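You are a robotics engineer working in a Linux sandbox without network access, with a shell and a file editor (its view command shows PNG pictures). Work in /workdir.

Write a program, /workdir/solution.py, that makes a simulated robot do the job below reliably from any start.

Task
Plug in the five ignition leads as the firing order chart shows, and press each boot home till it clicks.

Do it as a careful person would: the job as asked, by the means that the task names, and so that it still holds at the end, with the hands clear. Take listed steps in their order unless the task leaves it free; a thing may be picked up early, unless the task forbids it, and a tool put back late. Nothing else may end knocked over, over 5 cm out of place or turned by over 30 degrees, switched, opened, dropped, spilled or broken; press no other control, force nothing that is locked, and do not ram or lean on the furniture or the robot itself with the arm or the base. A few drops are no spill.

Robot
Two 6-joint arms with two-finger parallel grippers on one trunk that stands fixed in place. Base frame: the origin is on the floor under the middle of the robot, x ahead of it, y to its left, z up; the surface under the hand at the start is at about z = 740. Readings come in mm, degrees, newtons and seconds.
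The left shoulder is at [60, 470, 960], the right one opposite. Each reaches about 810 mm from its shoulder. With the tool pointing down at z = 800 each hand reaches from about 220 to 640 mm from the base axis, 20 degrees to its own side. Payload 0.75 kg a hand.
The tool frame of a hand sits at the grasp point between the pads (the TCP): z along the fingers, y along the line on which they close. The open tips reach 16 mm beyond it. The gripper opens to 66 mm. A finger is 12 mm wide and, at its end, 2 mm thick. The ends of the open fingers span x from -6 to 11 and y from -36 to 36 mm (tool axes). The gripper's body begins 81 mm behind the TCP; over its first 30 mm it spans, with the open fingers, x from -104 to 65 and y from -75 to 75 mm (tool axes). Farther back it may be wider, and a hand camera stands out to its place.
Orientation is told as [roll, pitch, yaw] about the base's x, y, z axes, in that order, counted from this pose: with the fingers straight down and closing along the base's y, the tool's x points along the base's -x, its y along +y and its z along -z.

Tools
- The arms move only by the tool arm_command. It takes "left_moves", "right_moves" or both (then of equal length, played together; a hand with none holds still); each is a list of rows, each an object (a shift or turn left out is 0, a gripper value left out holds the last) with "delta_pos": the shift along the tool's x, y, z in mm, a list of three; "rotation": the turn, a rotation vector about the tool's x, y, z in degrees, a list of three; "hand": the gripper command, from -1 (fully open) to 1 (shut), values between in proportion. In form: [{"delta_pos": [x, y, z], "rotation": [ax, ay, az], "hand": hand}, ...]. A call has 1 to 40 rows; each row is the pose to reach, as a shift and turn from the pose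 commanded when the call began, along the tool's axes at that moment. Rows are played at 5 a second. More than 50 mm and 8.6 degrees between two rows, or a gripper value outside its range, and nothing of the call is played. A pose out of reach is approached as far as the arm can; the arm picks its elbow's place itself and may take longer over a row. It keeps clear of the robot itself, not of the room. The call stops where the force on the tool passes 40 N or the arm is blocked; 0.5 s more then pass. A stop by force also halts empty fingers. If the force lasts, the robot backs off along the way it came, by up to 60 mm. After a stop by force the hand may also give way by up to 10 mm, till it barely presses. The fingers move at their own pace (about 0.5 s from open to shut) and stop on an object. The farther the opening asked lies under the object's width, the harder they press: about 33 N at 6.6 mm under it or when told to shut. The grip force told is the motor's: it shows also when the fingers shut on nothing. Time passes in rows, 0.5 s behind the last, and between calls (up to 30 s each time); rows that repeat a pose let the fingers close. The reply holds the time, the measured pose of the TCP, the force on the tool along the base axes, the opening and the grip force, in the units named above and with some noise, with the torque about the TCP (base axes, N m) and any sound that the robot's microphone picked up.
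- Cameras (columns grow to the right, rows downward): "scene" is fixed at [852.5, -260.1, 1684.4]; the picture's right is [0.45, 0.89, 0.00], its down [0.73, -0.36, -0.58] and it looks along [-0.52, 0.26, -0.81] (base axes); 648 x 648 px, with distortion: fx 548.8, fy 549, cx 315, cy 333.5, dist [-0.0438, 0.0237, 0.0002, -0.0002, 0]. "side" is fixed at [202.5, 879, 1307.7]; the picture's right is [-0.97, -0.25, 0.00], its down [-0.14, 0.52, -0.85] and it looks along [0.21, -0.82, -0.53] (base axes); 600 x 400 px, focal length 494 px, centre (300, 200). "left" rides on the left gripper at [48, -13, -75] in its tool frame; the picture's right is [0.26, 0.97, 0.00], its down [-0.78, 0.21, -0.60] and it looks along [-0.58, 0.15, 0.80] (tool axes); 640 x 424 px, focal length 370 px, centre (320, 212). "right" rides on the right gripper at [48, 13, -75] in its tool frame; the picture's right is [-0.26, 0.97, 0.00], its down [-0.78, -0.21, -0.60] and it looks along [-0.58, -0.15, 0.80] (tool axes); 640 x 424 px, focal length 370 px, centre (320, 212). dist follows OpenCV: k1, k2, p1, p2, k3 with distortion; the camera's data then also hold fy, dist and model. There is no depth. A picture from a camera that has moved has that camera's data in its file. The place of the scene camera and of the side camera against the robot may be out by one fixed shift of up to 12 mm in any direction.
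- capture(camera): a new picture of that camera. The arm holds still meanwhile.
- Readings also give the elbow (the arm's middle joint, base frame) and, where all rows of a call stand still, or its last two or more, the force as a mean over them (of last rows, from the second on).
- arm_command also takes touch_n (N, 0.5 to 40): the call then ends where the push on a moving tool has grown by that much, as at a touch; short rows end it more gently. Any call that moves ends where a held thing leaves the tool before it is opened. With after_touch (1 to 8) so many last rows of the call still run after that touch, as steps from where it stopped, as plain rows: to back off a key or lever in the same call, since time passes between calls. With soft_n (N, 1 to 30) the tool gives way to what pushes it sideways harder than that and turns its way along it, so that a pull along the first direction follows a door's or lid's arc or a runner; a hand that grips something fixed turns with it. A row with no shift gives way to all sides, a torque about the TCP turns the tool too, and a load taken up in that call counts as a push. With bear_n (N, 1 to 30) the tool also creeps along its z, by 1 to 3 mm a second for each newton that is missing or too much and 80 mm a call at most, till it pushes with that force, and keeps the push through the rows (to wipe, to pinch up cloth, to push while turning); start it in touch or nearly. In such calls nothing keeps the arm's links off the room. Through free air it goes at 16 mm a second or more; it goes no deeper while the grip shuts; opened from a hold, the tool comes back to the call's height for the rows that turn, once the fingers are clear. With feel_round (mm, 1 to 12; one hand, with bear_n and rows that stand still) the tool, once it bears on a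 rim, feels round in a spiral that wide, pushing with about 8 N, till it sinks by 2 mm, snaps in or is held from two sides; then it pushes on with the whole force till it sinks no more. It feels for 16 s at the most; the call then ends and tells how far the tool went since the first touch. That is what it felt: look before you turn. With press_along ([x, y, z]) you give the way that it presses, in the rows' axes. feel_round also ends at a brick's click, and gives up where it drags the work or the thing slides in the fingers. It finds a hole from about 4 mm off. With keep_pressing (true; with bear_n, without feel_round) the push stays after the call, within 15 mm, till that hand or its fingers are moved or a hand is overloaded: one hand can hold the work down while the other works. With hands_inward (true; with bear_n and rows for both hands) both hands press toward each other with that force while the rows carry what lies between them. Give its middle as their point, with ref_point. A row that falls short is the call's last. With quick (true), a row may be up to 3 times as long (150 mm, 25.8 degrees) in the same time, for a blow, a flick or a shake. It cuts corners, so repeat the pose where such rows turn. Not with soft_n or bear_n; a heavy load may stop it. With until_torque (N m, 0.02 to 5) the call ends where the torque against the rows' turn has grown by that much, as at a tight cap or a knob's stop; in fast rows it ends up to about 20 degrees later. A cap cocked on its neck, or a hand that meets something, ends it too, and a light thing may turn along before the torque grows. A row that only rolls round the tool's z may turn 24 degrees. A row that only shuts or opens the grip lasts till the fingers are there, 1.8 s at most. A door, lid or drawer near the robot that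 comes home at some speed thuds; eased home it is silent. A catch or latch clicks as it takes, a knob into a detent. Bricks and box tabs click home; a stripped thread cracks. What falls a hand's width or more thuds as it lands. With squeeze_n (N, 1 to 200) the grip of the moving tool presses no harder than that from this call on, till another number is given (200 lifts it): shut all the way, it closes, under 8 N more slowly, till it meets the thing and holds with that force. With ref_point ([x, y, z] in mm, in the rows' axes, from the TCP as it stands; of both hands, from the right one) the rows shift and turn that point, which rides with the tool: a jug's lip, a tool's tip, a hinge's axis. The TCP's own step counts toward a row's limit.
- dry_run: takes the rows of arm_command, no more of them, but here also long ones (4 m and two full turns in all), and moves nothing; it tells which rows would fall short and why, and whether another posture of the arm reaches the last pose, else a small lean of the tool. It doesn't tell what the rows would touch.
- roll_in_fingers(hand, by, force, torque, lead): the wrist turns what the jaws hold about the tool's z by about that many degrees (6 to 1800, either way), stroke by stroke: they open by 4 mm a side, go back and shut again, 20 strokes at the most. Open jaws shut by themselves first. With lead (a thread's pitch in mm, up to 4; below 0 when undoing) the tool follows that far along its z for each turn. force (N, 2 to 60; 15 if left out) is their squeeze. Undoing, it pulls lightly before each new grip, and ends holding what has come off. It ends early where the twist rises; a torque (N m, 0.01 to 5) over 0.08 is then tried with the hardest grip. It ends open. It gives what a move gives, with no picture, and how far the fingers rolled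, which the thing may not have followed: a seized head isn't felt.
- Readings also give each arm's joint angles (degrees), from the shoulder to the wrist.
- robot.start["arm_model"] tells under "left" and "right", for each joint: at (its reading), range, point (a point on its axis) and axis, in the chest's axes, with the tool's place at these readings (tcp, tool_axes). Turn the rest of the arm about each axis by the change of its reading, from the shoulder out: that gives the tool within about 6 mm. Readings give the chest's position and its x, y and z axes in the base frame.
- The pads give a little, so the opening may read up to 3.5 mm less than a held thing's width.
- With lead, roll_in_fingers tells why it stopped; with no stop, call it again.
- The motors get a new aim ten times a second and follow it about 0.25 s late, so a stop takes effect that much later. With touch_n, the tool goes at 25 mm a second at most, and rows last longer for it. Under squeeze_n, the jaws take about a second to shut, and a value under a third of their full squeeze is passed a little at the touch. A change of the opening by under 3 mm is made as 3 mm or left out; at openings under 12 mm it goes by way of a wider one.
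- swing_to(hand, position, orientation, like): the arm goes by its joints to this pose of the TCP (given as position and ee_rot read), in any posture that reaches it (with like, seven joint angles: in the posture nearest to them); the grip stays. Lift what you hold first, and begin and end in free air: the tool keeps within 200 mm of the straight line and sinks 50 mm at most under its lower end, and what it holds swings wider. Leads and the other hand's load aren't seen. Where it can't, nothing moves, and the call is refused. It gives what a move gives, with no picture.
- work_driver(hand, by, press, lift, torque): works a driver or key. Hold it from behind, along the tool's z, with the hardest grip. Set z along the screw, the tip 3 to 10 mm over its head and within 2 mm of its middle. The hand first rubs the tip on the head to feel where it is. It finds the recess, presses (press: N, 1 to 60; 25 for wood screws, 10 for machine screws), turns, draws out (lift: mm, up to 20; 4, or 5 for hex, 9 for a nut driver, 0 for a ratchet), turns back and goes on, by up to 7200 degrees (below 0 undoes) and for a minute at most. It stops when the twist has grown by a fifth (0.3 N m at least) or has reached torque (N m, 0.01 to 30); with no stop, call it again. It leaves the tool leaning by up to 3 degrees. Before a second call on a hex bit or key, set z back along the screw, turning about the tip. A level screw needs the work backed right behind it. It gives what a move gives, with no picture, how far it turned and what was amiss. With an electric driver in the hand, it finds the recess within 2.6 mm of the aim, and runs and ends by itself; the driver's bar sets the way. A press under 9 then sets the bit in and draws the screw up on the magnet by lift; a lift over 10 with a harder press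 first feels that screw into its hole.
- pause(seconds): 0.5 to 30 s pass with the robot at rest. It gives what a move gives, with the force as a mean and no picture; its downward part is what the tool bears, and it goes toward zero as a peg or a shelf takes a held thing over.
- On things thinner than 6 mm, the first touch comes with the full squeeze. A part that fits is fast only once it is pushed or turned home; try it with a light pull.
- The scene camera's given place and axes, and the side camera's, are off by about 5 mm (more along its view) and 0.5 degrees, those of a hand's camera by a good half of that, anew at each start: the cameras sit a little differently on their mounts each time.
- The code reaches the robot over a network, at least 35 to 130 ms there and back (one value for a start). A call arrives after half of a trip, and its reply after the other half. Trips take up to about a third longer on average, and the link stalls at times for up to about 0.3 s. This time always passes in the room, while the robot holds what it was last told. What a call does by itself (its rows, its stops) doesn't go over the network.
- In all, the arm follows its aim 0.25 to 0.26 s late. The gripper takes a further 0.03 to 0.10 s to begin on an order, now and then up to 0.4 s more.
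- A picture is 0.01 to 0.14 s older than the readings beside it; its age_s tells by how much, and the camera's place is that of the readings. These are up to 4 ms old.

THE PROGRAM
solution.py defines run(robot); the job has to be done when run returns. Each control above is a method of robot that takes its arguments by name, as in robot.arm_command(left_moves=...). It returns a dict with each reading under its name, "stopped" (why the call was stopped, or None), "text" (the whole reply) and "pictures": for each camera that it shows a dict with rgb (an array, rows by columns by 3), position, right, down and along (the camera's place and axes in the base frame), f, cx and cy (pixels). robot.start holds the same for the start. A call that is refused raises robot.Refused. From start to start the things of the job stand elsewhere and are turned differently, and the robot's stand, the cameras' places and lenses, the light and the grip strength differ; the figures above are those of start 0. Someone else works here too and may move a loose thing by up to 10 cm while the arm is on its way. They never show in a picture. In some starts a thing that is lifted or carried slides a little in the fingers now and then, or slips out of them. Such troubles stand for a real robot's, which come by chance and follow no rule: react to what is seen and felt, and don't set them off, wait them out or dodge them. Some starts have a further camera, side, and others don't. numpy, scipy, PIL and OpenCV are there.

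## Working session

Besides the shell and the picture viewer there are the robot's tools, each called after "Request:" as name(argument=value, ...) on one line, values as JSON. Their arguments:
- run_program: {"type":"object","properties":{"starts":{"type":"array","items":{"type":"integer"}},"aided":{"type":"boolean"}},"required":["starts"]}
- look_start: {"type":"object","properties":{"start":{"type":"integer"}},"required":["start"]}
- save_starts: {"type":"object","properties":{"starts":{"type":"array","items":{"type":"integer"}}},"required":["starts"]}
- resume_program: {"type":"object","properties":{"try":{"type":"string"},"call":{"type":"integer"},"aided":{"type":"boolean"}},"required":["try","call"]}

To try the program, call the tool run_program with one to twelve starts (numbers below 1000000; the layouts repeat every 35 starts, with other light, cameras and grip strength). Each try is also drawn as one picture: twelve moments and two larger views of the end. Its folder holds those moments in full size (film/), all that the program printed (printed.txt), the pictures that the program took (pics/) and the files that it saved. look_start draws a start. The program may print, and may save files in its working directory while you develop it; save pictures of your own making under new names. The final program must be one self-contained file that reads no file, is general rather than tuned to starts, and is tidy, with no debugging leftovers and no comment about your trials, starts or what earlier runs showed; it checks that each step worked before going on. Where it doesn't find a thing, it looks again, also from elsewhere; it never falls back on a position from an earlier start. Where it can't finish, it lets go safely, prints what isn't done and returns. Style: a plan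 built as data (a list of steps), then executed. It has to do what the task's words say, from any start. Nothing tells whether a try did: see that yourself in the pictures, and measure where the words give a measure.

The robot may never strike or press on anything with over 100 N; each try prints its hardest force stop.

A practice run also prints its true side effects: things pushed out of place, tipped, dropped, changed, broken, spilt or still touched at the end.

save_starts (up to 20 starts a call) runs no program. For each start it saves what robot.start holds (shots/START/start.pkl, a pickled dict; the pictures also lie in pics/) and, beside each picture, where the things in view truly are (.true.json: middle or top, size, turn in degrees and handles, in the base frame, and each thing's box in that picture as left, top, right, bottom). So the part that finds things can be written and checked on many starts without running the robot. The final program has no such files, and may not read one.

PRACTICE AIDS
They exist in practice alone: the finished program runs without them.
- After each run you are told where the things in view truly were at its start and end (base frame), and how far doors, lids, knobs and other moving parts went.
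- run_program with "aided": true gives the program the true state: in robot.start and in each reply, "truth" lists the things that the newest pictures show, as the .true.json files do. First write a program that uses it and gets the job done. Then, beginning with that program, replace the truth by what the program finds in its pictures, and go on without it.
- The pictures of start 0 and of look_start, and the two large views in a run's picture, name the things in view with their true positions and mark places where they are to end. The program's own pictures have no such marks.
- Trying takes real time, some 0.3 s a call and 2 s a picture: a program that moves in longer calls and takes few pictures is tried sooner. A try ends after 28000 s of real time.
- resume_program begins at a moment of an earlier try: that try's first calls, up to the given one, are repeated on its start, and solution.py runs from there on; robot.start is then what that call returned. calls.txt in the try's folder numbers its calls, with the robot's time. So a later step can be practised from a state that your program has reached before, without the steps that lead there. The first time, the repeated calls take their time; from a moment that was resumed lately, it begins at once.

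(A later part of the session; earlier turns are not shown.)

```bash
cd /workdir && cat -n src/f_job.py | sed -n 420,800p
```

```text
   420	        if best.share < 0.33 or arm.width < 2 * boot.radius - 5.5:
   421	            return None
   422	        arm.hold = squared_hold(inverse(arm.tool) @ best.pose)
   423	        return view
   424	
   425	    def lay_down(self, arm):
   426	        """Lower the held boot beside the engine, or as near the table as its cable allows."""
   427	        anchor = arm.other.tool[:3, 3] if arm.other.boot else self.anchor
   428	        if anchor is None:
   429	            self.lift(arm)
   430	            lean, heading = min(angle_between(arm.hold[:3, 2], Z) - 90, 0), 10 * arm.side
   431	            over = self.try_to_go(arm, (pose(leaning(heading, 15), [x, 335 * arm.side - 65, 380]) for x in (-50, -10)))
   432	            goals = [] if over is None else [pose(leaning(heading, lean * share), [*over[:2, 3], 28]) for share in (0.7, 0)]
   433	        else:
   434	            goals = [pose(leaning(-arm.side * heading, 15), [self.meeting(arm)[0], anchor[1] + arm.side * out, up])
   435	                     for up in (45, 90, 140, 190) for out in (170, 120, 220) for heading in (30, 60)]
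   436	        self.try_to_go(arm, goals, tries=20)
   437	
   438	    def let_go(self, arm):
   439	        """Lay the held boot down; the hand opens even if it is stopped on its way."""
   440	        self.empty.clear()
   441	        try:
   442	            self.lay_down(arm)
   443	        finally:
   444	            note("let go", arm.tool[:3, 3])
   445	            arm.way_out = arm.tool @ nudge([0, 0, 0, 0, 0, -50])
   446	            arm.grip(OPEN - 16)
   447	        self.clear_hands()
   448	
   449	    # Taking the other end
   450	
   451	    @staticmethod
   452	    def meeting(holder):
   453	        """Where the second hand takes a boot that hangs from this one."""
   454	        return np.array([-120, holder.base[1, 3] + 20 * holder.side, 135])
   455	
   456	    def lift(self, arm):
   457	        """Raise the held lead till it hangs free."""
   458	        if arm.tool[2, 3] < 300:
   459	            self.try_to_go(arm, (shifted(arm.tool, Z * up) for up in (290, 220, 150)), tries=1)
   460	            self.try_to_go(arm, (pose(leaning(facing(arm.tool), lean), [*arm.tool[:2, 3], 380]) for lean in (15, 30, 45)))
   461	
   462	    def shake(self, arm):
   463	        """Tip the hand every way, so that a boot that is caught on it drops free."""
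   464	        start = shifted(arm.tool, 50 * Z)
   465	        for tip in (-50 * Y, 65 * X, -65 * X, 50 * Y):
   466	            self.try_to_go(arm, (pose(start[:3, :3] @ turn(share * tip), start[:3, 3]) for share in (1, 0.7, 0.4)), tries=1)
   467	
   468	    def present(self, arm, lean):
   469	        """Hold the lead up so that its other boot hangs about at the meeting place."""
   470	        lean += max(angle_between(arm.hold[:3, 2], Z) - 60, 0)
   471	        self.go(arm, (pose(leaning(heading, lean + more), self.meeting(arm) - turn(Z * heading) @ HANG[arm.boot])
   472	                      for more in (0, 10, 20) for heading in -arm.side * np.array([55, 70, 85])))
   473	        arm.rest(1)
   474	
   475	    def hanging_cable(self, holder, boot, frame):
   476	        return cable_between((holder.boot, holder.tool @ holder.hold), (boot, frame), self.lead.length)
   477	
   478	    def sight_hanging(self, arm, boot, place, views, enough):
   479	        """Look at a hanging boot from side after side, till two sightings agree or one scores enough."""
   480	        cable, seen = self.hanging_cable(arm.other, boot, standing(place)), []
   481	        for heading, lean, distance, within in views:
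   482	            goals = [arm.aimed(leaning(-arm.side * heading, lean + more), place, distance, 10) for more in (0, 10, -10)]
   483	            goals = [T for T in goals if cKDTree(cable).query(apply(T, hand_points(66, arm.side)))[0].min() > 45]
   484	            if self.try_to_go(arm, goals, [cable], tries=40) is not None:
   485	                found = [s for s in self.spot(arm.look(), boot, HANGING, place, within) if s.middle[2] > 35]
   486	                note("hang", [(round(f.score, 2), f.middle, f.pose[:3, 2]) for f in found])
   487	                pairs = [pair for pair in product(seen, found) if agree(*pair)]
   488	                if pairs:
   489	                    return list(max(pairs, key=lambda pair: pair[0].score + pair[1].score))
   490	                seen = sorted(seen + found, key=lambda sighting: -sighting.score)
   491	                if seen and seen[0].score > enough:
   492	                    break
   493	        return seen[:1]
   494	
   495	    def sides_to_take(self, end, frame, cable, held):
   496	        """Rate the ways to take a boot that hangs by this cable from a hand with the pose held; the best come first."""
   497	        arm, first = end.arm, max(end.angle, 53)
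   498	        room, holding, rated = self.room([arm, arm.other]), arm.other.posture(held), []
   499	        for roll in range(0, 360, 10) if holding is not None else ():
   500	            rolled = frame @ nudge([0, 0, roll, 0, 0, 0])
   501	            for angle in range(first, 62 if end.boot is LONG else 72, 7):
   502	                grasp = Grasp(angle, 0, BITE + 1.5, 50)
   503	                # The gripper's body would push a cable aside that bows toward it.
   504	                rubs = sum(least_distance([MOTOR, RAIL], apply(inverse(grasp.tool(rolled, back)), cable)) < 5
   505	                           for back in range(-10, 71, 5))
   506	                before, tool = grasp.tool(rolled, 70), grasp.tool(rolled)
   507	                ease, path = arm.follow([before, tool], arm.posture(before)) if rubs < 6 else (-1, [])
   508	                if ease > 0:
   509	                    fixed, arches, holder, _, apart, _ = np.min([room.margins([path[k], holding]) for k in (0, -1)], 0)
   510	                    behind = (tool - held)[:3, 3] @ turn(Z * facing(tool)) @ X  # how far the holder stands behind
   511	                    spare = min(ease / 25, min(fixed, holder, apart) / 25 + 0.6, 1)
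   512	                    flaws = (0.13 * rubs + (angle - first) / (25 if end.boot is LONG else 60) + 0.5 * ramp(behind, 30, 130)
   513	                             + 0.5 * ramp(-arches, 0, 35) + abs(facing(tool) + 75 * arm.side) / 400)
   514	                    rated += [Side(spare - flaws, rolled, grasp)] * int(spare > 0)
   515	                if not rubs:
   516	                    break
   517	        rated.sort(key=lambda side: -side.rating)
   518	        note("sides", round(facing(held)), [(round(o[0], 2), round(heading_of(-o[1][:3, 1])), o[2].angle) for o in rated[:3]])
   519	        return rated
   520	
   521	    def bring_round(self, end):
   522	        """Have the other hand shift and turn the lead till its hanging boot is handy; gives sightings and sides."""
   523	        arm, holder, meeting = end.arm, end.arm.other, self.meeting(end.arm.other)
   524	        sightings = self.sight_hanging(arm, end.boot, meeting, WIDE_VIEWS, 0.45)
   525	        for attempt in range(5):
   526	            if not sightings:
   527	                raise Trouble("the hanging boot is not to be seen")
   528	            frame, cable, held = crossed(sightings), trace_cable(sightings), holder.tool
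   529	            sure, place, rated = attempt and len(sightings) == 2, apply(frame, -10 * Z), []
   530	            sides = self.sides_to_take(end, frame, cable, held) if sure else []
   531	            now = sides[0].rating if sides else -1
   532	            note("hang offset", turn(-Z * facing(held)) @ (place - held[:3, 3]))
   533	            for yaw in (0, 25, -25, 50, -50, 75, -75, 100, -100):
   534	                if now > 0.7 or rated and rated[-1][0] > 0.8:
   535	                    break
   536	                motion = pose(turn(Z * yaw), meeting - turn(Z * yaw) @ place)
   537	                rated += [(side.rating - abs(yaw) / 600, motion @ held)
   538	                          for side in self.sides_to_take(end, motion @ frame, apply(motion, cable), motion @ held)[:1]]
   539	            best = max([now] + [rating for rating, _ in rated])
   540	            if now > max(best - 0.1 * attempt, 0.1):
   541	                return sightings, cable, sides[:6]
   542	            if sure and best <= 0.1:
   543	                break
   544	            self.try_to_go(holder, [goal for _, goal in sorted(rated, key=lambda choice: -choice[0])], tries=30)
   545	            holder.rest(1.5)
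   546	            sightings = self.sight_hanging(arm, end.boot, apply(holder.tool @ inverse(held), place), NEAR_VIEWS, np.inf)
   547	        raise Trouble("the hanging boot does not come handy")
   548	
   549	    def take(self, end):
   550	        """Take the boot that hangs from the other hand."""
   551	        arm, boot = end.arm, end.boot
   552	        arm.opening = OPEN
   553	        sightings, cable, sides = self.bring_round(end)
   554	        goals, frame = [side.grasp.tool(side.frame, 70) for side in sides], sides[0].frame
   555	        arm.opening = sides[0].grasp.opening
   556	        arm.way_out = self.go(arm, goals, [cable, self.hanging_cable(arm.other, boot, frame), apply(frame, [boot.tip])])
   557	        _, frame, grasp = next(side for side, goal in zip(sides, goals) if goal is arm.way_out)
   558	        for back in (30, 0):
   559	            near = self.spot_again(arm.look(), boot, frame, 25)
   560	            if near.score > 0.7 and norm(near.middle - apply(frame, -10 * Z)) > 4:
   561	                sightings = [near]
   562	            elif near.score > 0.4:
   563	                sightings.append(near)
   564	            seen = crossed(sightings)
   565	            frame = boot_pose(seen[:3, 3], seen[:3, 2], frame[:3, 1])
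   566	            arm.settle(grasp.tool(frame, back), 1.5)
   567	        for _ in range(2):
   568	            near = self.spot_again(arm.look(), boot, frame, 25)
   569	            if near.score < 0.4 or gap(frame, near.pose)[4] > -3.5:
   570	                break
   571	            # The gripper's motor has met the cable and pushes the boot away.
   572	            grasp = grasp._replace(angle=grasp.angle + 4)
   573	            arm.settle(grasp.tool(frame), 1.5)
   574	        self.close(end, grasp.hold)
   575	        arm.way_out = None
   576	
   577	    def join(self, ends):
   578	        """Get the lead's other end into the free hand."""
   579	        held, free = sorted(ends, key=lambda end: not end.arm.boot)
   580	        self.joins += 1
   581	        if self.joins > 3:
   582	            self.let_go(held.arm)
   583	            raise Trouble("the lead has to be picked up anew")
   584	        self.lift(held.arm)
   585	        if self.joins > 1:
   586	            self.shake(held.arm)
   587	        self.present(held.arm, (15, -15, 35)[self.joins - 1])
   588	        self.take(free)
   589	
   590	    # Plugging in
   591	
   592	    def ways_in(self, end):
   593	        """The best ways to plug in a boot as the hand now holds it; lets go if there is none."""
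   594	        arm, ways = end.arm, []
   595	        steepest = 77 if arm.other.boot else 180  # a boot that the other hand can hold up again is not kept askew
   596	        if self.measure_hold(arm) and bite_of(arm.hold) > 2.5 and angle_between(arm.hold[:3, 2], Z) < steepest:
   597	            for stop_short in (0, 20) if end.boot is LONG else (0,):
   598	                ways = ways or ranked((Way(end._replace(heading=end.heading + more, stop_short=stop_short), arm.hold)
   599	                                       for more in (0, 4, -4, 8, -8, 16, -16, 30, -30)), self.done)
   600	        note("ways", end.socket, [(w.end.heading, w.end.stop_short, round(w.rating(self.done), 2)) for w in ways[:3]],
   601	             angle_between(arm.hold[:3, 2], Z), bite_of(arm.hold), inverse(arm.hold)[2, 3])
   602	        if not ways:
   603	            self.let_go(arm)
   604	            raise Trouble(f"the boot sat badly in the {arm.name} hand")
   605	        return sorted(ways, key=lambda way: abs(way.end.heading - end.heading) / 60 - way.rating(self.done))[:3]
   606	
   607	    def approach(self, ends):
   608	        """Bring the held boots near their sockets."""
   609	        ends = sorted(ends, key=lambda end: -end.arm.tool[2, 3])
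   610	        arms = [end.arm for end in ends]
   611	        for ways in zip(*((ways * 3)[:3] for ways in map(self.ways_in, ends))):
   612	            if self.travel(arms, [[socket_poses(way.end, way.end.arm.hold)[0] for way in ways]], tries=300):
   613	                self.ends.update({way.end.arm: way.end for way in ways})
   614	                return
   615	        if len(arms) == 2:
   616	            self.let_go(arms[0])
   617	        raise Trouble("the boots cannot be brought to their sockets")
   618	
   619	    def sight_socket(self, end):
   620	        """From just over the socket, check the hold and see how far the socket is from where it should be."""
   621	        arm, boot, before = end.arm, end.boot, end.arm.hold
   622	        arm.settle(socket_poses(end, arm.hold)[1], 2)
   623	        view = self.measure_hold(arm)
   624	        if view is None or (np.abs(gap(before, arm.hold)) > [4, 4, 90, 4, 4, 4]).any():
   625	            raise Trouble(f"the boot has slid in the {arm.name} hand")
   626	        frame = arm.tool @ arm.hold
   627	        view.cover(apply(frame, boot.outline(apply(inverse(frame), view.eye))[0]), 3)
   628	        fit = fit_engine(view, view.pose, (8, 5, 3, 2, 2), 5)
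   629	        shift = apply(view.pose @ inverse(fit.pose), SOCKETS[end.socket]) - SOCKETS[end.socket]
   630	        note("engine", gap(view.pose, fit.pose), round(fit.count), round(fit.share, 2), shift)
   631	        return shift if fit.share > 0.25 and fit.count > 25 and norm(shift) < 6 else np.zeros(3)
   632	
   633	    def press(self, end, mouth):
   634	        """Push the boot in at this place till it clicks or goes no deeper; gives where its tip has got to."""
   635	        arm, boot, tip = end.arm, end.boot, apply(end.arm.hold, end.boot.tip)
   636	        over = standing(mouth + Z * boot.pin, end.heading) @ inverse(arm.hold)
   637	        if apply(arm.tool, tip)[2] > mouth[2]:
   638	            arm.settle(shifted(over, 4 * Z), 0.7, tip)
   639	        force, depth = 1, (mouth - apply(arm.tool, tip))[2]
   640	        while "snap" not in arm.heard:
   641	            if force > 38 or force > 9 and depth < 0.6 or force > 17 and depth < 2.5:
   642	                break
   643	            if end.stop_short and depth > boot.pin - end.stop_short - 3:
   644	                break
   645	            arm.push(shifted(over, -Z * min(depth + 4, boot.pin + 1)), tip, -force * Z)
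   646	            before, depth = depth, (mouth - apply(arm.tool, tip))[2]
   647	            note(f"   push {force}", apply(arm.tool, tip) - mouth, arm.force)
   648	            force += 4 * (depth < before + 1.5)
   649	        return apply(arm.tool, tip)
   650	
   651	    def plug(self, arm):
   652	        """Plug in the boot that this hand holds; after a miss, try the likeliest place that is left."""
   653	        end, misses = self.ends[arm], []
   654	        ahead, socket = turn(Z * end.heading), SOCKETS[end.socket]
   655	        offsets = np.mgrid[-6:6.1:0.5, -4:4.1:0.5, 0:1].reshape(3, -1).T
   656	        offsets = offsets[np.argsort(norm(offsets * [1, 1.4, 0]))] @ ahead.T
   657	        arm.heard = ""
   658	        try:
   659	            for _ in range(8):
   660	                mouth = socket + self.sight_socket(end) - 1.0 * ahead[:, 0]
   661	                if end.boot is LONG and Way(end, arm.hold).rating(self.done) < 0.05:
   662	                    end = end._replace(stop_short=20)
   663	                offset = next((c for c in offsets if all(norm((c - miss)[:2]) > 2.2 for miss in misses)), offsets[0])
   664	                stop = self.press(end, mouth + offset) - mouth
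   665	                note("pressed", end.socket, offset, stop, ahead.T @ stop, arm.heard)
   666	                if "snap" in arm.heard or stop[2] < -FIRM:
   667	                    return
   668	                arm.move(shifted(arm.tool, Z * (8 - stop[2])))
   669	                misses.append(stop)
   670	            raise Trouble(f"the boot does not find {end.socket}")
   671	        finally:
   672	            self.withdraw(end)
   673	
   674	    def withdraw(self, end):
   675	        """Leave a boot that stands in its socket, and note how far it is short of home; lift any other."""
   676	        arm, clicked = end.arm, "snap" in end.arm.heard
   677	        depth = SOCKETS[end.socket][2] - apply(arm.tool @ arm.hold, end.boot.tip)[2]
   678	        if clicked or depth > FIRM:
   679	            self.seated[end.socket] = end._replace(stop_short=0 if clicked else max(end.boot.pin - depth, 1))
   680	            arm.boot, arm.way_out = None, shifted(arm.tool, 45 * turn(Z * end.heading) @ -X + 25 * Z)
   681	            arm.play([arm.command_for(arm.q)] * 2)
   682	            self.clear_hands()
   683	        else:
   684	            self.seated.pop(end.socket, None)
   685	            arm.move(shifted(arm.tool, Z * max(0, 25 + depth)))
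   686	
   687	    def take_standing(self, end):
   688	        """Close the hand round a boot that stands in its socket."""
   689	        arm, hold, up = end.arm, hold_for(end.angle, BITE), self.seated[end.socket].stop_short
   690	        arm.opening, arm.heard = RELEASE, ""
   691	        arm.way_out = self.go(arm, [socket_poses(end._replace(stop_short=up), hold)[3]])
   692	        view, frames = arm.look(), [standing(SOCKETS[end.socket] + Z * (up + more), end.heading) for more in (0, -4, 4, 8)]
   693	        fit = max((fit_boot(view, end.boot, frame, [1, 1, 1, 1.5, 1.5, 3]) for frame in frames), key=lambda f: f.count)
   694	        seen = fit.share > 0.25
   695	        note("standing", up, gap(frames[0], fit.pose), round(fit.count), round(fit.share, 2))
   696	        arm.settle((standing(fit.pose[:3, 3], end.heading) if seen else frames[0]) @ inverse(hold), 1)
   697	        try:
   698	            self.close(end, hold)
   699	        except Trouble:
   700	            if not seen:
   701	                del self.seated[end.socket]
   702	            raise
   703	
   704	    def press_home(self, end):
   705	        """If a boot has not clicked yet, take it anew and press it on."""
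   706	        if self.clicked(end.socket):
   707	            return
   708	        if end.socket not in self.seated:
   709	            raise Trouble(f"the boot does not stand in {end.socket}")
   710	        self.take_standing(end)
   711	        try:
   712	            self.press(end, np.r_[apply(end.arm.tool @ end.arm.hold, end.boot.tip)[:2], SOCKETS[end.socket][2]])
   713	        finally:
   714	            self.withdraw(end)
   715	        if not self.clicked(end.socket):
   716	            raise Trouble(f"the boot does not click in {end.socket}")
   717	
   718	    def unplug(self, end):
   719	        """Draw a boot out again, so that its lead can be held up anew."""
   720	        self.take_standing(end)
   721	        arm, start = end.arm, end.arm.tool
   722	        try:
   723	            for force in range(4, 38, 3):
   724	                arm.push(shifted(start, 2 * Z), apply(arm.hold, end.boot.tip), force * Z)
   725	                if "pop" in arm.heard or arm.tool[2, 3] > start[2, 3] + 10:
   726	                    break
   727	        finally:
   728	            if "pop" in arm.heard:
   729	                del self.seated[end.socket]
   730	            else:
   731	                arm.boot = None
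   732	        if not arm.boot:
   733	            raise Trouble(f"the boot does not come out of {end.socket}")
   734	        arm.move(shifted(start, Z * (end.boot.pin + 45)))
   735	        self.try_to_go(arm, (shifted(start, Z * up) for up in (460, 390, 320)))
   736	
   737	    # The plan
   738	
   739	    def steps_for(self, lead, ends):
   740	        """The steps that are left for one lead, as things stand."""
   741	        loose = [end for end in ends if end.socket not in self.seated]
   742	        held = [end for end in loose if end.arm.boot and lead is self.lead]
   743	        steps = [(self.press_home, end) for end in ends if end not in loose]
   744	        if len(loose) == 1 and not held:
   745	            steps.append((self.unplug, next(end for end in ends if end not in loose)))
   746	            loose = ends
   747	        elif loose and not held:
   748	            steps.append((self.fetch, lead, ends))
   749	        if len(held) < len(loose):
   750	            steps.append((self.join, ends))
   751	        if loose:
   752	            steps.append((self.approach, loose))
   753	        for end in loose:
   754	            steps += [(self.plug, end.arm), (self.press_home, end)]
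   755	        return [Step(lead.name, step[0], step[1:]) for step in steps]
   756	
   757	    def plan(self, given_up):
   758	        """All the steps that are left."""
   759	        steps = [Step("the hands", self.clear_hands, ())]
   760	        steps += [Step("the hands", self.let_go, (arm,)) for arm in self.arms if arm.boot and self.lead.name in given_up]
   761	        for lead, ends in self.order:
   762	            if lead.name not in given_up:
   763	                steps += self.steps_for(lead, ends)
   764	        return steps
   765	
   766	
   767	Step = namedtuple("Step", "topic action arguments")
   768	PATIENCE = 12  # how often one topic may go wrong
   769	
   770	
   771	def execute(steps):
   772	    """Run steps in turn; gives the topic of one that went wrong, or None."""
   773	    for step in steps:
   774	        note("==", step.topic, step.action.__name__)
   775	        try:
   776	            step.action(*step.arguments)
   777	        except Trouble as trouble:
   778	            print(f"{step.topic}: {trouble}")
   779	            return step.topic
   780	    return None
   781	
   782	
   783	def run(robot):
   784	    job = Job(robot)
   785	    preparation = [Step("the engine", job.find_bearings, ()), Step("the left arm", job.calibrate, (0,)),
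   786	                   Step("the right arm", job.calibrate, (1,)), Step("the chart", job.find_chart, ()),
   787	                   Step("the order", job.choose_order, ())]
   788	    if all(any(execute([step]) is None for _ in range(3)) for step in preparation):
   789	        setbacks = Counter()
   790	        while setbacks["the hands"] < PATIENCE:
   791	            topic = execute(job.plan([topic for topic in setbacks if setbacks[topic] >= PATIENCE]))
   792	            if topic is None:
   793	                break
   794	            setbacks[topic] += 1
   795	    missing = [socket for socket in SOCKETS if not job.clicked(socket)]
   796	    print("Not plugged in: " + ", ".join(missing) if missing else "All five leads are plugged in.")
   797	
   798	
```

```bash
cd /workdir && cat dev/build.sh dev/strip.py dev/devsol.py dev/ed.py src/z_dev.py
```

```text
cd /workdir; cat src/*.py > dev/sol.py
"""Build the final program: src without the development notes."""
import ast,glob,re
s=''.join(open(f).read().rstrip('\n')+'\n\n\n' for f in sorted(glob.glob('/workdir/src/[a-y]*.py')))
lines=s.split('\n'); kill=set()
for n in ast.walk(ast.parse(s)):
    if isinstance(n,ast.Expr) and isinstance(n.value,ast.Call) and getattr(n.value.func,'id','')=='note' or \
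       isinstance(n,ast.Assign) and getattr(n.targets[0],'attr','')=='parts':
        kill|=set(range(n.lineno-1,n.end_lineno))
s=re.sub(r'\n{4,}','\n\n\n','\n'.join(l for k,l in enumerate(lines) if k not in kill)).rstrip('\n')+'\n'
compile(s,'x','exec'); open('/workdir/dev/final.py','w').write(s); print(len(s.split('\n')),'lines; longest',max(map(len,s.split('\n'))))
import sys; sys.path.insert(0,'/workdir/dev')
from dv import *
def run(robot): full(robot)
def edit(p,*pairs):
    p='/workdir/src/'+p; s=open(p).read()
    for a,b in pairs:
        if isinstance(a,tuple): a=s[s.index(a[0]):s.index(a[1],s.index(a[0]))]
        assert s.count(a)==1,(p,a,s.count(a)); s=s.replace(a,b)
    open(p,'w').write(s)


def note(*words):
    print(*words)
```

```bash
cd /workdir && cat -n src/a_geom.py src/b_shapes.py | cut -c1-140
```

```text
     1	"""Plug in five ignition leads as the firing order chart shows.
     2	
     3	All places are in the engine's frame (mm, degrees): the origin is on the table
     4	under the distributor's centre tower, the axes are those of the robot's base.
     5	"""
     6	from collections import Counter, namedtuple
     7	from functools import cached_property, lru_cache
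     8	from itertools import permutations, product
     9	
    10	import cv2
    11	import numpy as np
    12	from scipy import ndimage
    13	from scipy.spatial import cKDTree
    14	from scipy.spatial.transform import Rotation
    15	
    16	# ------------------------------------------------------------------ geometry
    17	
    18	X, Y, Z = np.eye(3)
    19	DOWN = np.diag([-1.0, 1.0, -1.0])
    20	TABLE_Z = 740.0
    21	
    22	
    23	class Trouble(Exception):
    24	    """A step did not work."""
    25	
    26	
    27	def norm(v):
    28	    return np.linalg.norm(v, axis=-1)
    29	
    30	
    31	def unit(v):
    32	    v = np.asarray(v, float)
    33	    return v / np.maximum(norm(v), 1e-9)[..., None]
    34	
    35	
    36	def ramp(x, low, high):
    37	    return np.clip((x - low) / (high - low), 0, 1)
    38	
    39	
    40	def turn(vector):
    41	    return Rotation.from_rotvec(vector, degrees=True).as_matrix()
    42	
    43	
    44	def turn_of(matrix):
    45	    return Rotation.from_matrix(matrix).as_rotvec(degrees=True)
    46	
    47	
    48	def pose(axes, place):
    49	    result = np.eye(4)
    50	    result[:3, :3], result[:3, 3] = axes, place
    51	    return result
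    52	
    53	
    54	def inverse(T):
    55	    return pose(T[:3, :3].T, -T[:3, :3].T @ T[:3, 3])
    56	
    57	
    58	def apply(T, points):
    59	    return np.asarray(points, float) @ T[:3, :3].T + T[:3, 3]
    60	
    61	
    62	def shifted(T, shift):
    63	    return pose(T[:3, :3], T[:3, 3] + shift)
    64	
    65	
    66	def nudge(x):
    67	    """The pose given by a rotation vector and a shift."""
    68	    return pose(turn(x[:3]), x[3:])
    69	
    70	
    71	def gap(A, B):
    72	    """The rotation vector and shift that lead from pose A to B, in A's axes."""
    73	    step = inverse(A) @ B
    74	    return np.r_[turn_of(step[:3, :3]), step[:3, 3]]
    75	
    76	
    77	def squared_up(axes):
    78	    u, _, v = np.linalg.svd(axes)
    79	    return u @ v
    80	
    81	
    82	def leaning(heading, lean):
    83	    """Tool axes with the fingers leaning from straight down toward a heading."""
    84	    return turn(Z * heading) @ turn(-Y * lean) @ DOWN
    85	
    86	
    87	def heading_of(v):
    88	    return np.degrees(np.arctan2(v[1], v[0]))
    89	
    90	
    91	def facing(tool):
    92	    """The heading of a hand."""
    93	    return heading_of(np.cross(tool[:3, 1], Z))
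    94	
    95	
    96	def wrapped(angles):
    97	    return (angles + 180) % 360 - 180
    98	
    99	
   100	def angle_between(a, b):
   101	    return np.degrees(np.arccos(np.clip(unit(a) @ unit(b), -1, 1)))
   102	
   103	
   104	def blend(A, B, share):
   105	    """The pose this share of the straight way from A to B."""
   106	    return A @ nudge(share * gap(A, B))
   107	
   108	
   109	def sweep(stations, step, angle):
   110	    """The steps along straight ways from station to station; each of them holds one pose for every arm."""
   111	    for starts, goals in zip(stations, stations[1:]):
   112	        gaps = np.array([gap(A, B) for A, B in zip(starts, goals)])
   113	        count = int(np.ceil(max(norm(gaps[:, :3]).max() / angle, norm(gaps[:, 3:]).max() / step, 1)))
   114	        for k in range(1, count + 1):
   115	            yield [A @ nudge(x * k / count) for A, x in zip(starts, gaps)]
   116	
   117	
   118	def slopes(function, x, step=0.01):
   119	    """A function's value and Jacobian."""
   120	    value = function(x)
   121	    return value, np.array([(function(x + step * e) - value) / step for e in np.eye(len(x))]).T
   122	
   123	
   124	# -------------------------------------------------------------------- shapes
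   125	
   126	def circle(centre, axis, radius, spacing=2.5):
   127	    """Points and tangents of a circle."""
   128	    u = unit(np.cross(axis, [0.3, 0.5, 0.8]))
   129	    v = np.cross(axis, u)
   130	    t = np.linspace(0, 2 * np.pi, int(np.clip(6.3 * radius / spacing, 12, 60)), endpoint=False)[:, None]
   131	    return centre + radius * (np.cos(t) * u + np.sin(t) * v), np.cos(t) * v - np.sin(t) * u
   132	
   133	
   134	def segment(a, b, count):
   135	    t = (np.arange(count)[:, None] + 0.5) / count
   136	    return a + t * (b - a), np.tile(unit(b - a), (count, 1))
   137	
   138	
   139	def joined(parts):
   140	    return tuple(np.concatenate(column) for column in zip(*parts))
   141	
   142	
   143	def rectangle(centre, u, v, count):
   144	    corners = np.array(centre) + [u + v, v - u, -u - v, u - v]
   145	    return joined(segment(corners[k - 1], corners[k], count) for k in range(4))
   146	
   147	
   148	class Cone(namedtuple("Cone", "origin axis r0 h0 r1 h1")):
   149	    """A cut cone or cylinder, with radius r0 at height h0 along its axis and r1 at h1."""
   150	
   151	    def flanks(self, eye, count):
   152	        """Points and tangents of the two outline edges that are seen from eye."""
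   153	        height = (eye - self.origin) @ self.axis
   154	        out = eye - self.origin - height * self.axis
   155	        u = unit(out)
   156	        v = np.cross(self.axis, u)
   157	        cos = np.clip((self.r0 + self.taper * (height - self.h0)) / max(norm(out), 1e-6), -1, 1)
   158	        ends = [[self.origin + h * self.axis + r * (cos * u + side * np.sqrt(1 - cos ** 2) * v)
   159	                 for r, h in ((self.r0, self.h0), (self.r1, self.h1))] for side in (1, -1)]
   160	        return joined([segment(*ends[0], count), segment(*ends[1][::-1], count)])
   161	
   162	    @property
   163	    def taper(self):
   164	        return (self.r1 - self.r0) / (self.h1 - self.h0)
   165	
   166	    def hides(self, points, ways):
   167	        """Which of the rays that start at points run through this cone."""
   168	        p = points - self.origin
   169	        h, dh = p @ self.axis, ways @ self.axis
   170	        dh = np.where(np.abs(dh) < 1e-6, 1e-6, dh)
   171	        ta, tb = (self.h0 + 0.1 - h) / dh, (self.h1 - 0.1 - h) / dh
   172	        first, last = np.maximum(np.minimum(ta, tb), 0.5), np.maximum(ta, tb)
   173	        r, dr = self.r0 - 0.25 + self.taper * (h - self.h0), self.taper * dh
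   174	        a = 1 - dh ** 2 - dr ** 2
   175	        b = (p * ways).sum(1) - h * dh - r * dr
   176	        c = (p * p).sum(1) - h ** 2 - r ** 2
   177	        nearest = np.clip(-b / np.where(np.abs(a) < 1e-9, 1e-9, a), first, last)
   178	        return (first < last) & (np.min([(a * t + 2 * b) * t + c for t in (first, last, nearest)], axis=0) < 0)
   179	
   180	    def distance(self, points):
   181	        p = points - self.origin
   182	        h = p @ self.axis
   183	        inside = np.clip(h, self.h0, self.h1)
   184	        out = norm(p - h[:, None] * self.axis) - self.r0 - self.taper * (inside - self.h0)
   185	        return np.hypot(np.maximum(out, 0), h - inside)
   186	
   187	
   188	class Box(namedtuple("Box", "low high")):
   189	    def hides(self, points, ways):
   190	        ways = np.where(np.abs(ways) < 1e-6, 1e-6, ways)
   191	        ta, tb = (np.add(self.low, 0.2) - points) / ways, (np.subtract(self.high, 0.2) - points) / ways
   192	        return np.maximum(np.minimum(ta, tb).max(1), 0.5) < np.maximum(ta, tb).min(1)
   193	
   194	    def distance(self, points):
   195	        return norm(points - np.clip(points, self.low, self.high))
   196	
   197	
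   198	def turned(origin, axis, *profile):
   199	    """The cones of a turned part, from its (radius, height) pairs."""
   200	    return [Cone(np.array(origin, float), axis, *a, *b) for a, b in zip(profile, profile[1:]) if b[1] > a[1]]
   201	
   202	
   203	def hidden(points, eye, solids):
   204	    ways = unit(eye - points)
   205	    return np.any([solid.hides(points, ways) for solid in solids], axis=0)
   206	
   207	
   208	# ---------------------------------------------------------------- the engine
   209	
   210	WELLS = {n: np.array([109.6, 67.4 - 85 * (n - 1), 75]) for n in (1, 2, 3, 4)}
   211	FIRING_ORDER = (1, 3, 4, 2)
   212	# As on the chart, the towers follow the firing order clockwise from the yellow one.
   213	TOWERS = {n: turn(-90 * k * Z) @ [-26.15, 26.15, 95.2] for k, n in enumerate(FIRING_ORDER)}
   214	SOCKETS = {**{f"well {n}": place for n, place in WELLS.items()},
   215	           **{f"tower {n}": place for n, place in TOWERS.items()},
   216	           "centre tower": np.array([0, 0, 95.2]), "coil": np.array([0, -150.1, 115.2])}
   217	PLATE, HEAD = Box((-63.9, -255.6, -5), (164.9, 134.4, 7.3)), Box((67.5, -235, 0), (151.5, 115, 75))
   218	
   219	
   220	class Engine:
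   221	    """The engine's solids and the edges that show in pictures."""
   222	
   223	    def __init__(self):
   224	        coil = SOCKETS["coil"] * [1, 1, 0]
   225	        self.outlined = (turned((0, 0, 0), Z, (49.9, 34.2), (49.9, 48.3), (51.9, 48.3), (49.2, 75))
   226	                         + turned(coil, Z, (26.9, 7), (26.9, 84.1), (10.4, 96.4))
   227	                         + turned((-0.6, 0, 32.9), Y, (18.5, 69.6), (18.5, 82.5))
   228	                         + turned((139.1, 0, 62.4), Y, (12.6, -222), (12.6, 102))
   229	                         + turned((0, 102.3, 62.4), X, (12.6, 80), (12.6, 139))
   230	                         + turned((0, -222.3, 62.4), X, (12.6, 80), (12.6, 139)))
   231	        self.solids = (turned((0, 0, 0), Z, (25, 7), (25, 34.2))
   232	                       + turned((79.9, 0, 62.4), Y, (12.6, -222), (12.6, 102))
   233	                       + [Box((80, -222, 0), (139, 102, 75)), Box((67.5, -231, 0), (151.5, 111, 63)), PLATE])
   234	        edges = [circle(Z * h, Z, r) for r, h in ((49.2, 75), (51.9, 48.3), (49.9, 34.2))]
   235	        edges += [circle(coil + Z * h, Z, 26.9, 5) for h in (28.3, 48.2, 84.1)]
   236	        edges += [circle(np.array([-0.6, y, 32.9]), Y, 18.5, 6) for y in (69.6, 82.5)]
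   237	        edges.append(rectangle((50.5, -60.6, 7.3), 114.4 * X, 195 * Y, 30))
   238	        mouths = []
   239	        for name, top in SOCKETS.items():
   240	            if name.startswith("well"):
   241	                mouths.append(circle(top, Z, 6.4))
   242	                edges += [circle(top, Z, 16.3, 5), rectangle(top + [-11.8, -31, 0], 12.3 * X, 10.2 * Y, 4),
   243	                          rectangle((67.3, top[1], 47.8), 11.1 * Z, 11.2 * Y, 4)]
   244	            else:
   245	                r, foot = 10 if name == "tower 1" else 9.5, top[2] - (18.8 if name == "coil" else 20.2)
   246	                mouths.append(circle(top, Z, 3.7))
   247	                edges += [circle(top * [1, 1, 0] + Z * h, Z, r, 4) for h in (foot, top[2] - 2.3)]
   248	                side, chamfer = turned(top * [1, 1, 0], Z, (r, foot), (r, top[2] - 2.3), (r - 2.3, top[2]))
   249	                self.outlined.append(side)
   250	                self.solids.append(chamfer)
   251	        self.solids += self.outlined
   252	        self.mouths, self.edges = joined(mouths), joined(edges)
   253	
   254	    def outline(self, eye):
   255	        """Points and tangents of the edges seen from eye, and which of them are dark inside."""
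   256	        flanks = [cone.flanks(eye, int(np.clip((cone.h1 - cone.h0) / 4.5, 3, 24))) for cone in self.outlined]
   257	        points, tangents = joined([self.mouths, self.edges] + flanks)
   258	        seen = ~hidden(points, eye, self.solids)
   259	        return points[seen], tangents[seen], (np.arange(len(points)) < len(self.mouths[0]))[seen]
   260	
   261	    @cached_property
   262	    def distances(self):
   263	        grid = np.moveaxis(np.mgrid[-120:220:4, -320:200:4, 0:184:4], 0, -1)
   264	        return np.min([solid.distance(grid.reshape(-1, 3).astype(np.float32)) for solid in self.solids + [HEAD]],
   265	                      axis=0).reshape(grid.shape[:3])
   266	
   267	    def distance(self, points):
   268	        return ndimage.map_coordinates(self.distances, (points - [-120, -320, 0]).T / 4, order=1, mode="nearest")
   269	
   270	
   271	ENGINE = Engine()
   272	
   273	# The chart's frame sits in the middle of its board's lower edge, with z up the board and x into it.
   274	CHART_HALF, CHART_HEIGHT = 210, 300
   275	CHART_EDGES = joined([rectangle(CHART_HEIGHT / 2 * Z, CHART_HALF * Y, CHART_HEIGHT / 2 * Z, 16),
   276	                      circle(np.array([0, 112, 96]), X, 52, 12), circle(np.array([0, -3, 96]), X, 21.5, 9)])
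   277	
   278	
   279	def chart_pose(x, y, yaw):
   280	    return pose(turn(Z * yaw) @ turn(30 * Y), [x, y, 6.3])
   281	
   282	
   283	# ----------------------------------------------------------------- the boots
   284	
   285	class Boot(namedtuple("Boot", "radius body pin_radius pin colour pin_colour")):
   286	    """A kind of boot. Its frame sits where the body meets the pin, with z toward the tip."""
   287	
   288	    TAPER, NECK, CABLE = 10, 4.25, 3.1
   289	
   290	    @property
   291	    def tip(self):
   292	        return Z * self.pin
   293	
   294	    @property
   295	    def tail(self):
   296	        return -Z * (self.body + self.TAPER)
   297	
   298	    @property
   299	    def cones(self):
   300	        chamfer = self.pin_radius / 3
   301	        return turned((0, 0, 0), Z, (self.NECK, self.tail[2]), (self.radius, -self.body), (self.radius, 0),
   302	                      (self.pin_radius, 0), (self.pin_radius, self.pin - chamfer), (self.pin_radius - chamfer, self.pin))
   303	
   304	    def outline(self, eye):
   305	        """Points and tangents of the edges seen from eye, all in the boot's frame."""
   306	        cones = self.cones
   307	        rims = []
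   308	        for r, h in ((self.NECK, self.tail[2]), (self.radius, 0), (cones[-1].r0, cones[-1].h0), (cones[-1].r1, self.pin)):
   309	            points, tangents = circle(Z * h, Z, r, 1.2)
   310	            near, slant = (points - Z * h) @ eye > 0, unit(eye - Z * h)[2]
   311	            # A rim seen edge-on counts once, and the chamfer shows only against the background.
   312	            keep = near == (eye[2] < self.pin) if h == cones[-1].h0 else near | (abs(slant) > 0.2)
   313	            rims.append((points[keep], tangents[keep]))
   314	        points, tangents = joined([cone.flanks(eye, int(cone.h1 - cone.h0)) for cone in cones] + rims)
   315	        cable = Cone(self.tail, Z, self.CABLE, -20, self.CABLE, 0)
   316	        seen = ~hidden(points, eye, cones + [cable])
   317	        return points[seen], tangents[seen]
   318	
   319	
   320	LONG = Boot(9.25, 22, 6.75, 40, "red", "black")
   321	SHORT = Boot(8.25, 20, 3.6, 14, "red", "brass")
   322	BLACK = Boot(8.25, 20, 3.6, 14, "black", "brass")
   323	
   324	
   325	def boot_pose(place, way, up=Z):
   326	    """The frame of a boot that points this way, with its y upward."""
   327	    across = unit(np.cross(up, way) + 1e-6 * unit(np.cross(X + 0.1 * Y, way)))
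   328	    return pose(np.c_[across, np.cross(unit(way), across), unit(way)], place)
   329	
   330	
   331	def standing(place, heading=0):
   332	    """The frame of a boot that points down, as taken by a hand with this heading."""
   333	    return pose(turn(Z * heading) @ np.c_[-Y, -X, -Z], place)
   334	
   335	
   336	def seated_solids(boot, socket):
   337	    """A plugged boot and the stiff start of its cable."""
   338	    return turned(SOCKETS[socket], Z, (boot.radius, 0), (boot.radius, boot.body), (boot.NECK, boot.body + boot.TAPER),
   339	                  (2, boot.body + 25))
   340	
   341	
   342	def cable_between(a, b, length):
   343	    """Points along a stiff cable that leaves two boots, each given by its kind and its frame."""
   344	    tails = np.array([apply(frame, boot.tail) for boot, frame in (a, b)])
   345	    t = np.linspace(0, 1, 30)[:, None]
   346	    curves = [(1 - t) ** 2 * ((1 + 2 * t) * tails[0] - 3 * t * reach * a[1][:3, 2])
   347	              + t ** 2 * ((3 - 2 * t) * tails[1] - 3 * (1 - t) * reach * b[1][:3, 2]) for reach in range(20, 300, 20)]
   348	    return min(curves, key=lambda curve: abs(norm(np.diff(curve, axis=0)).sum() - length))
```

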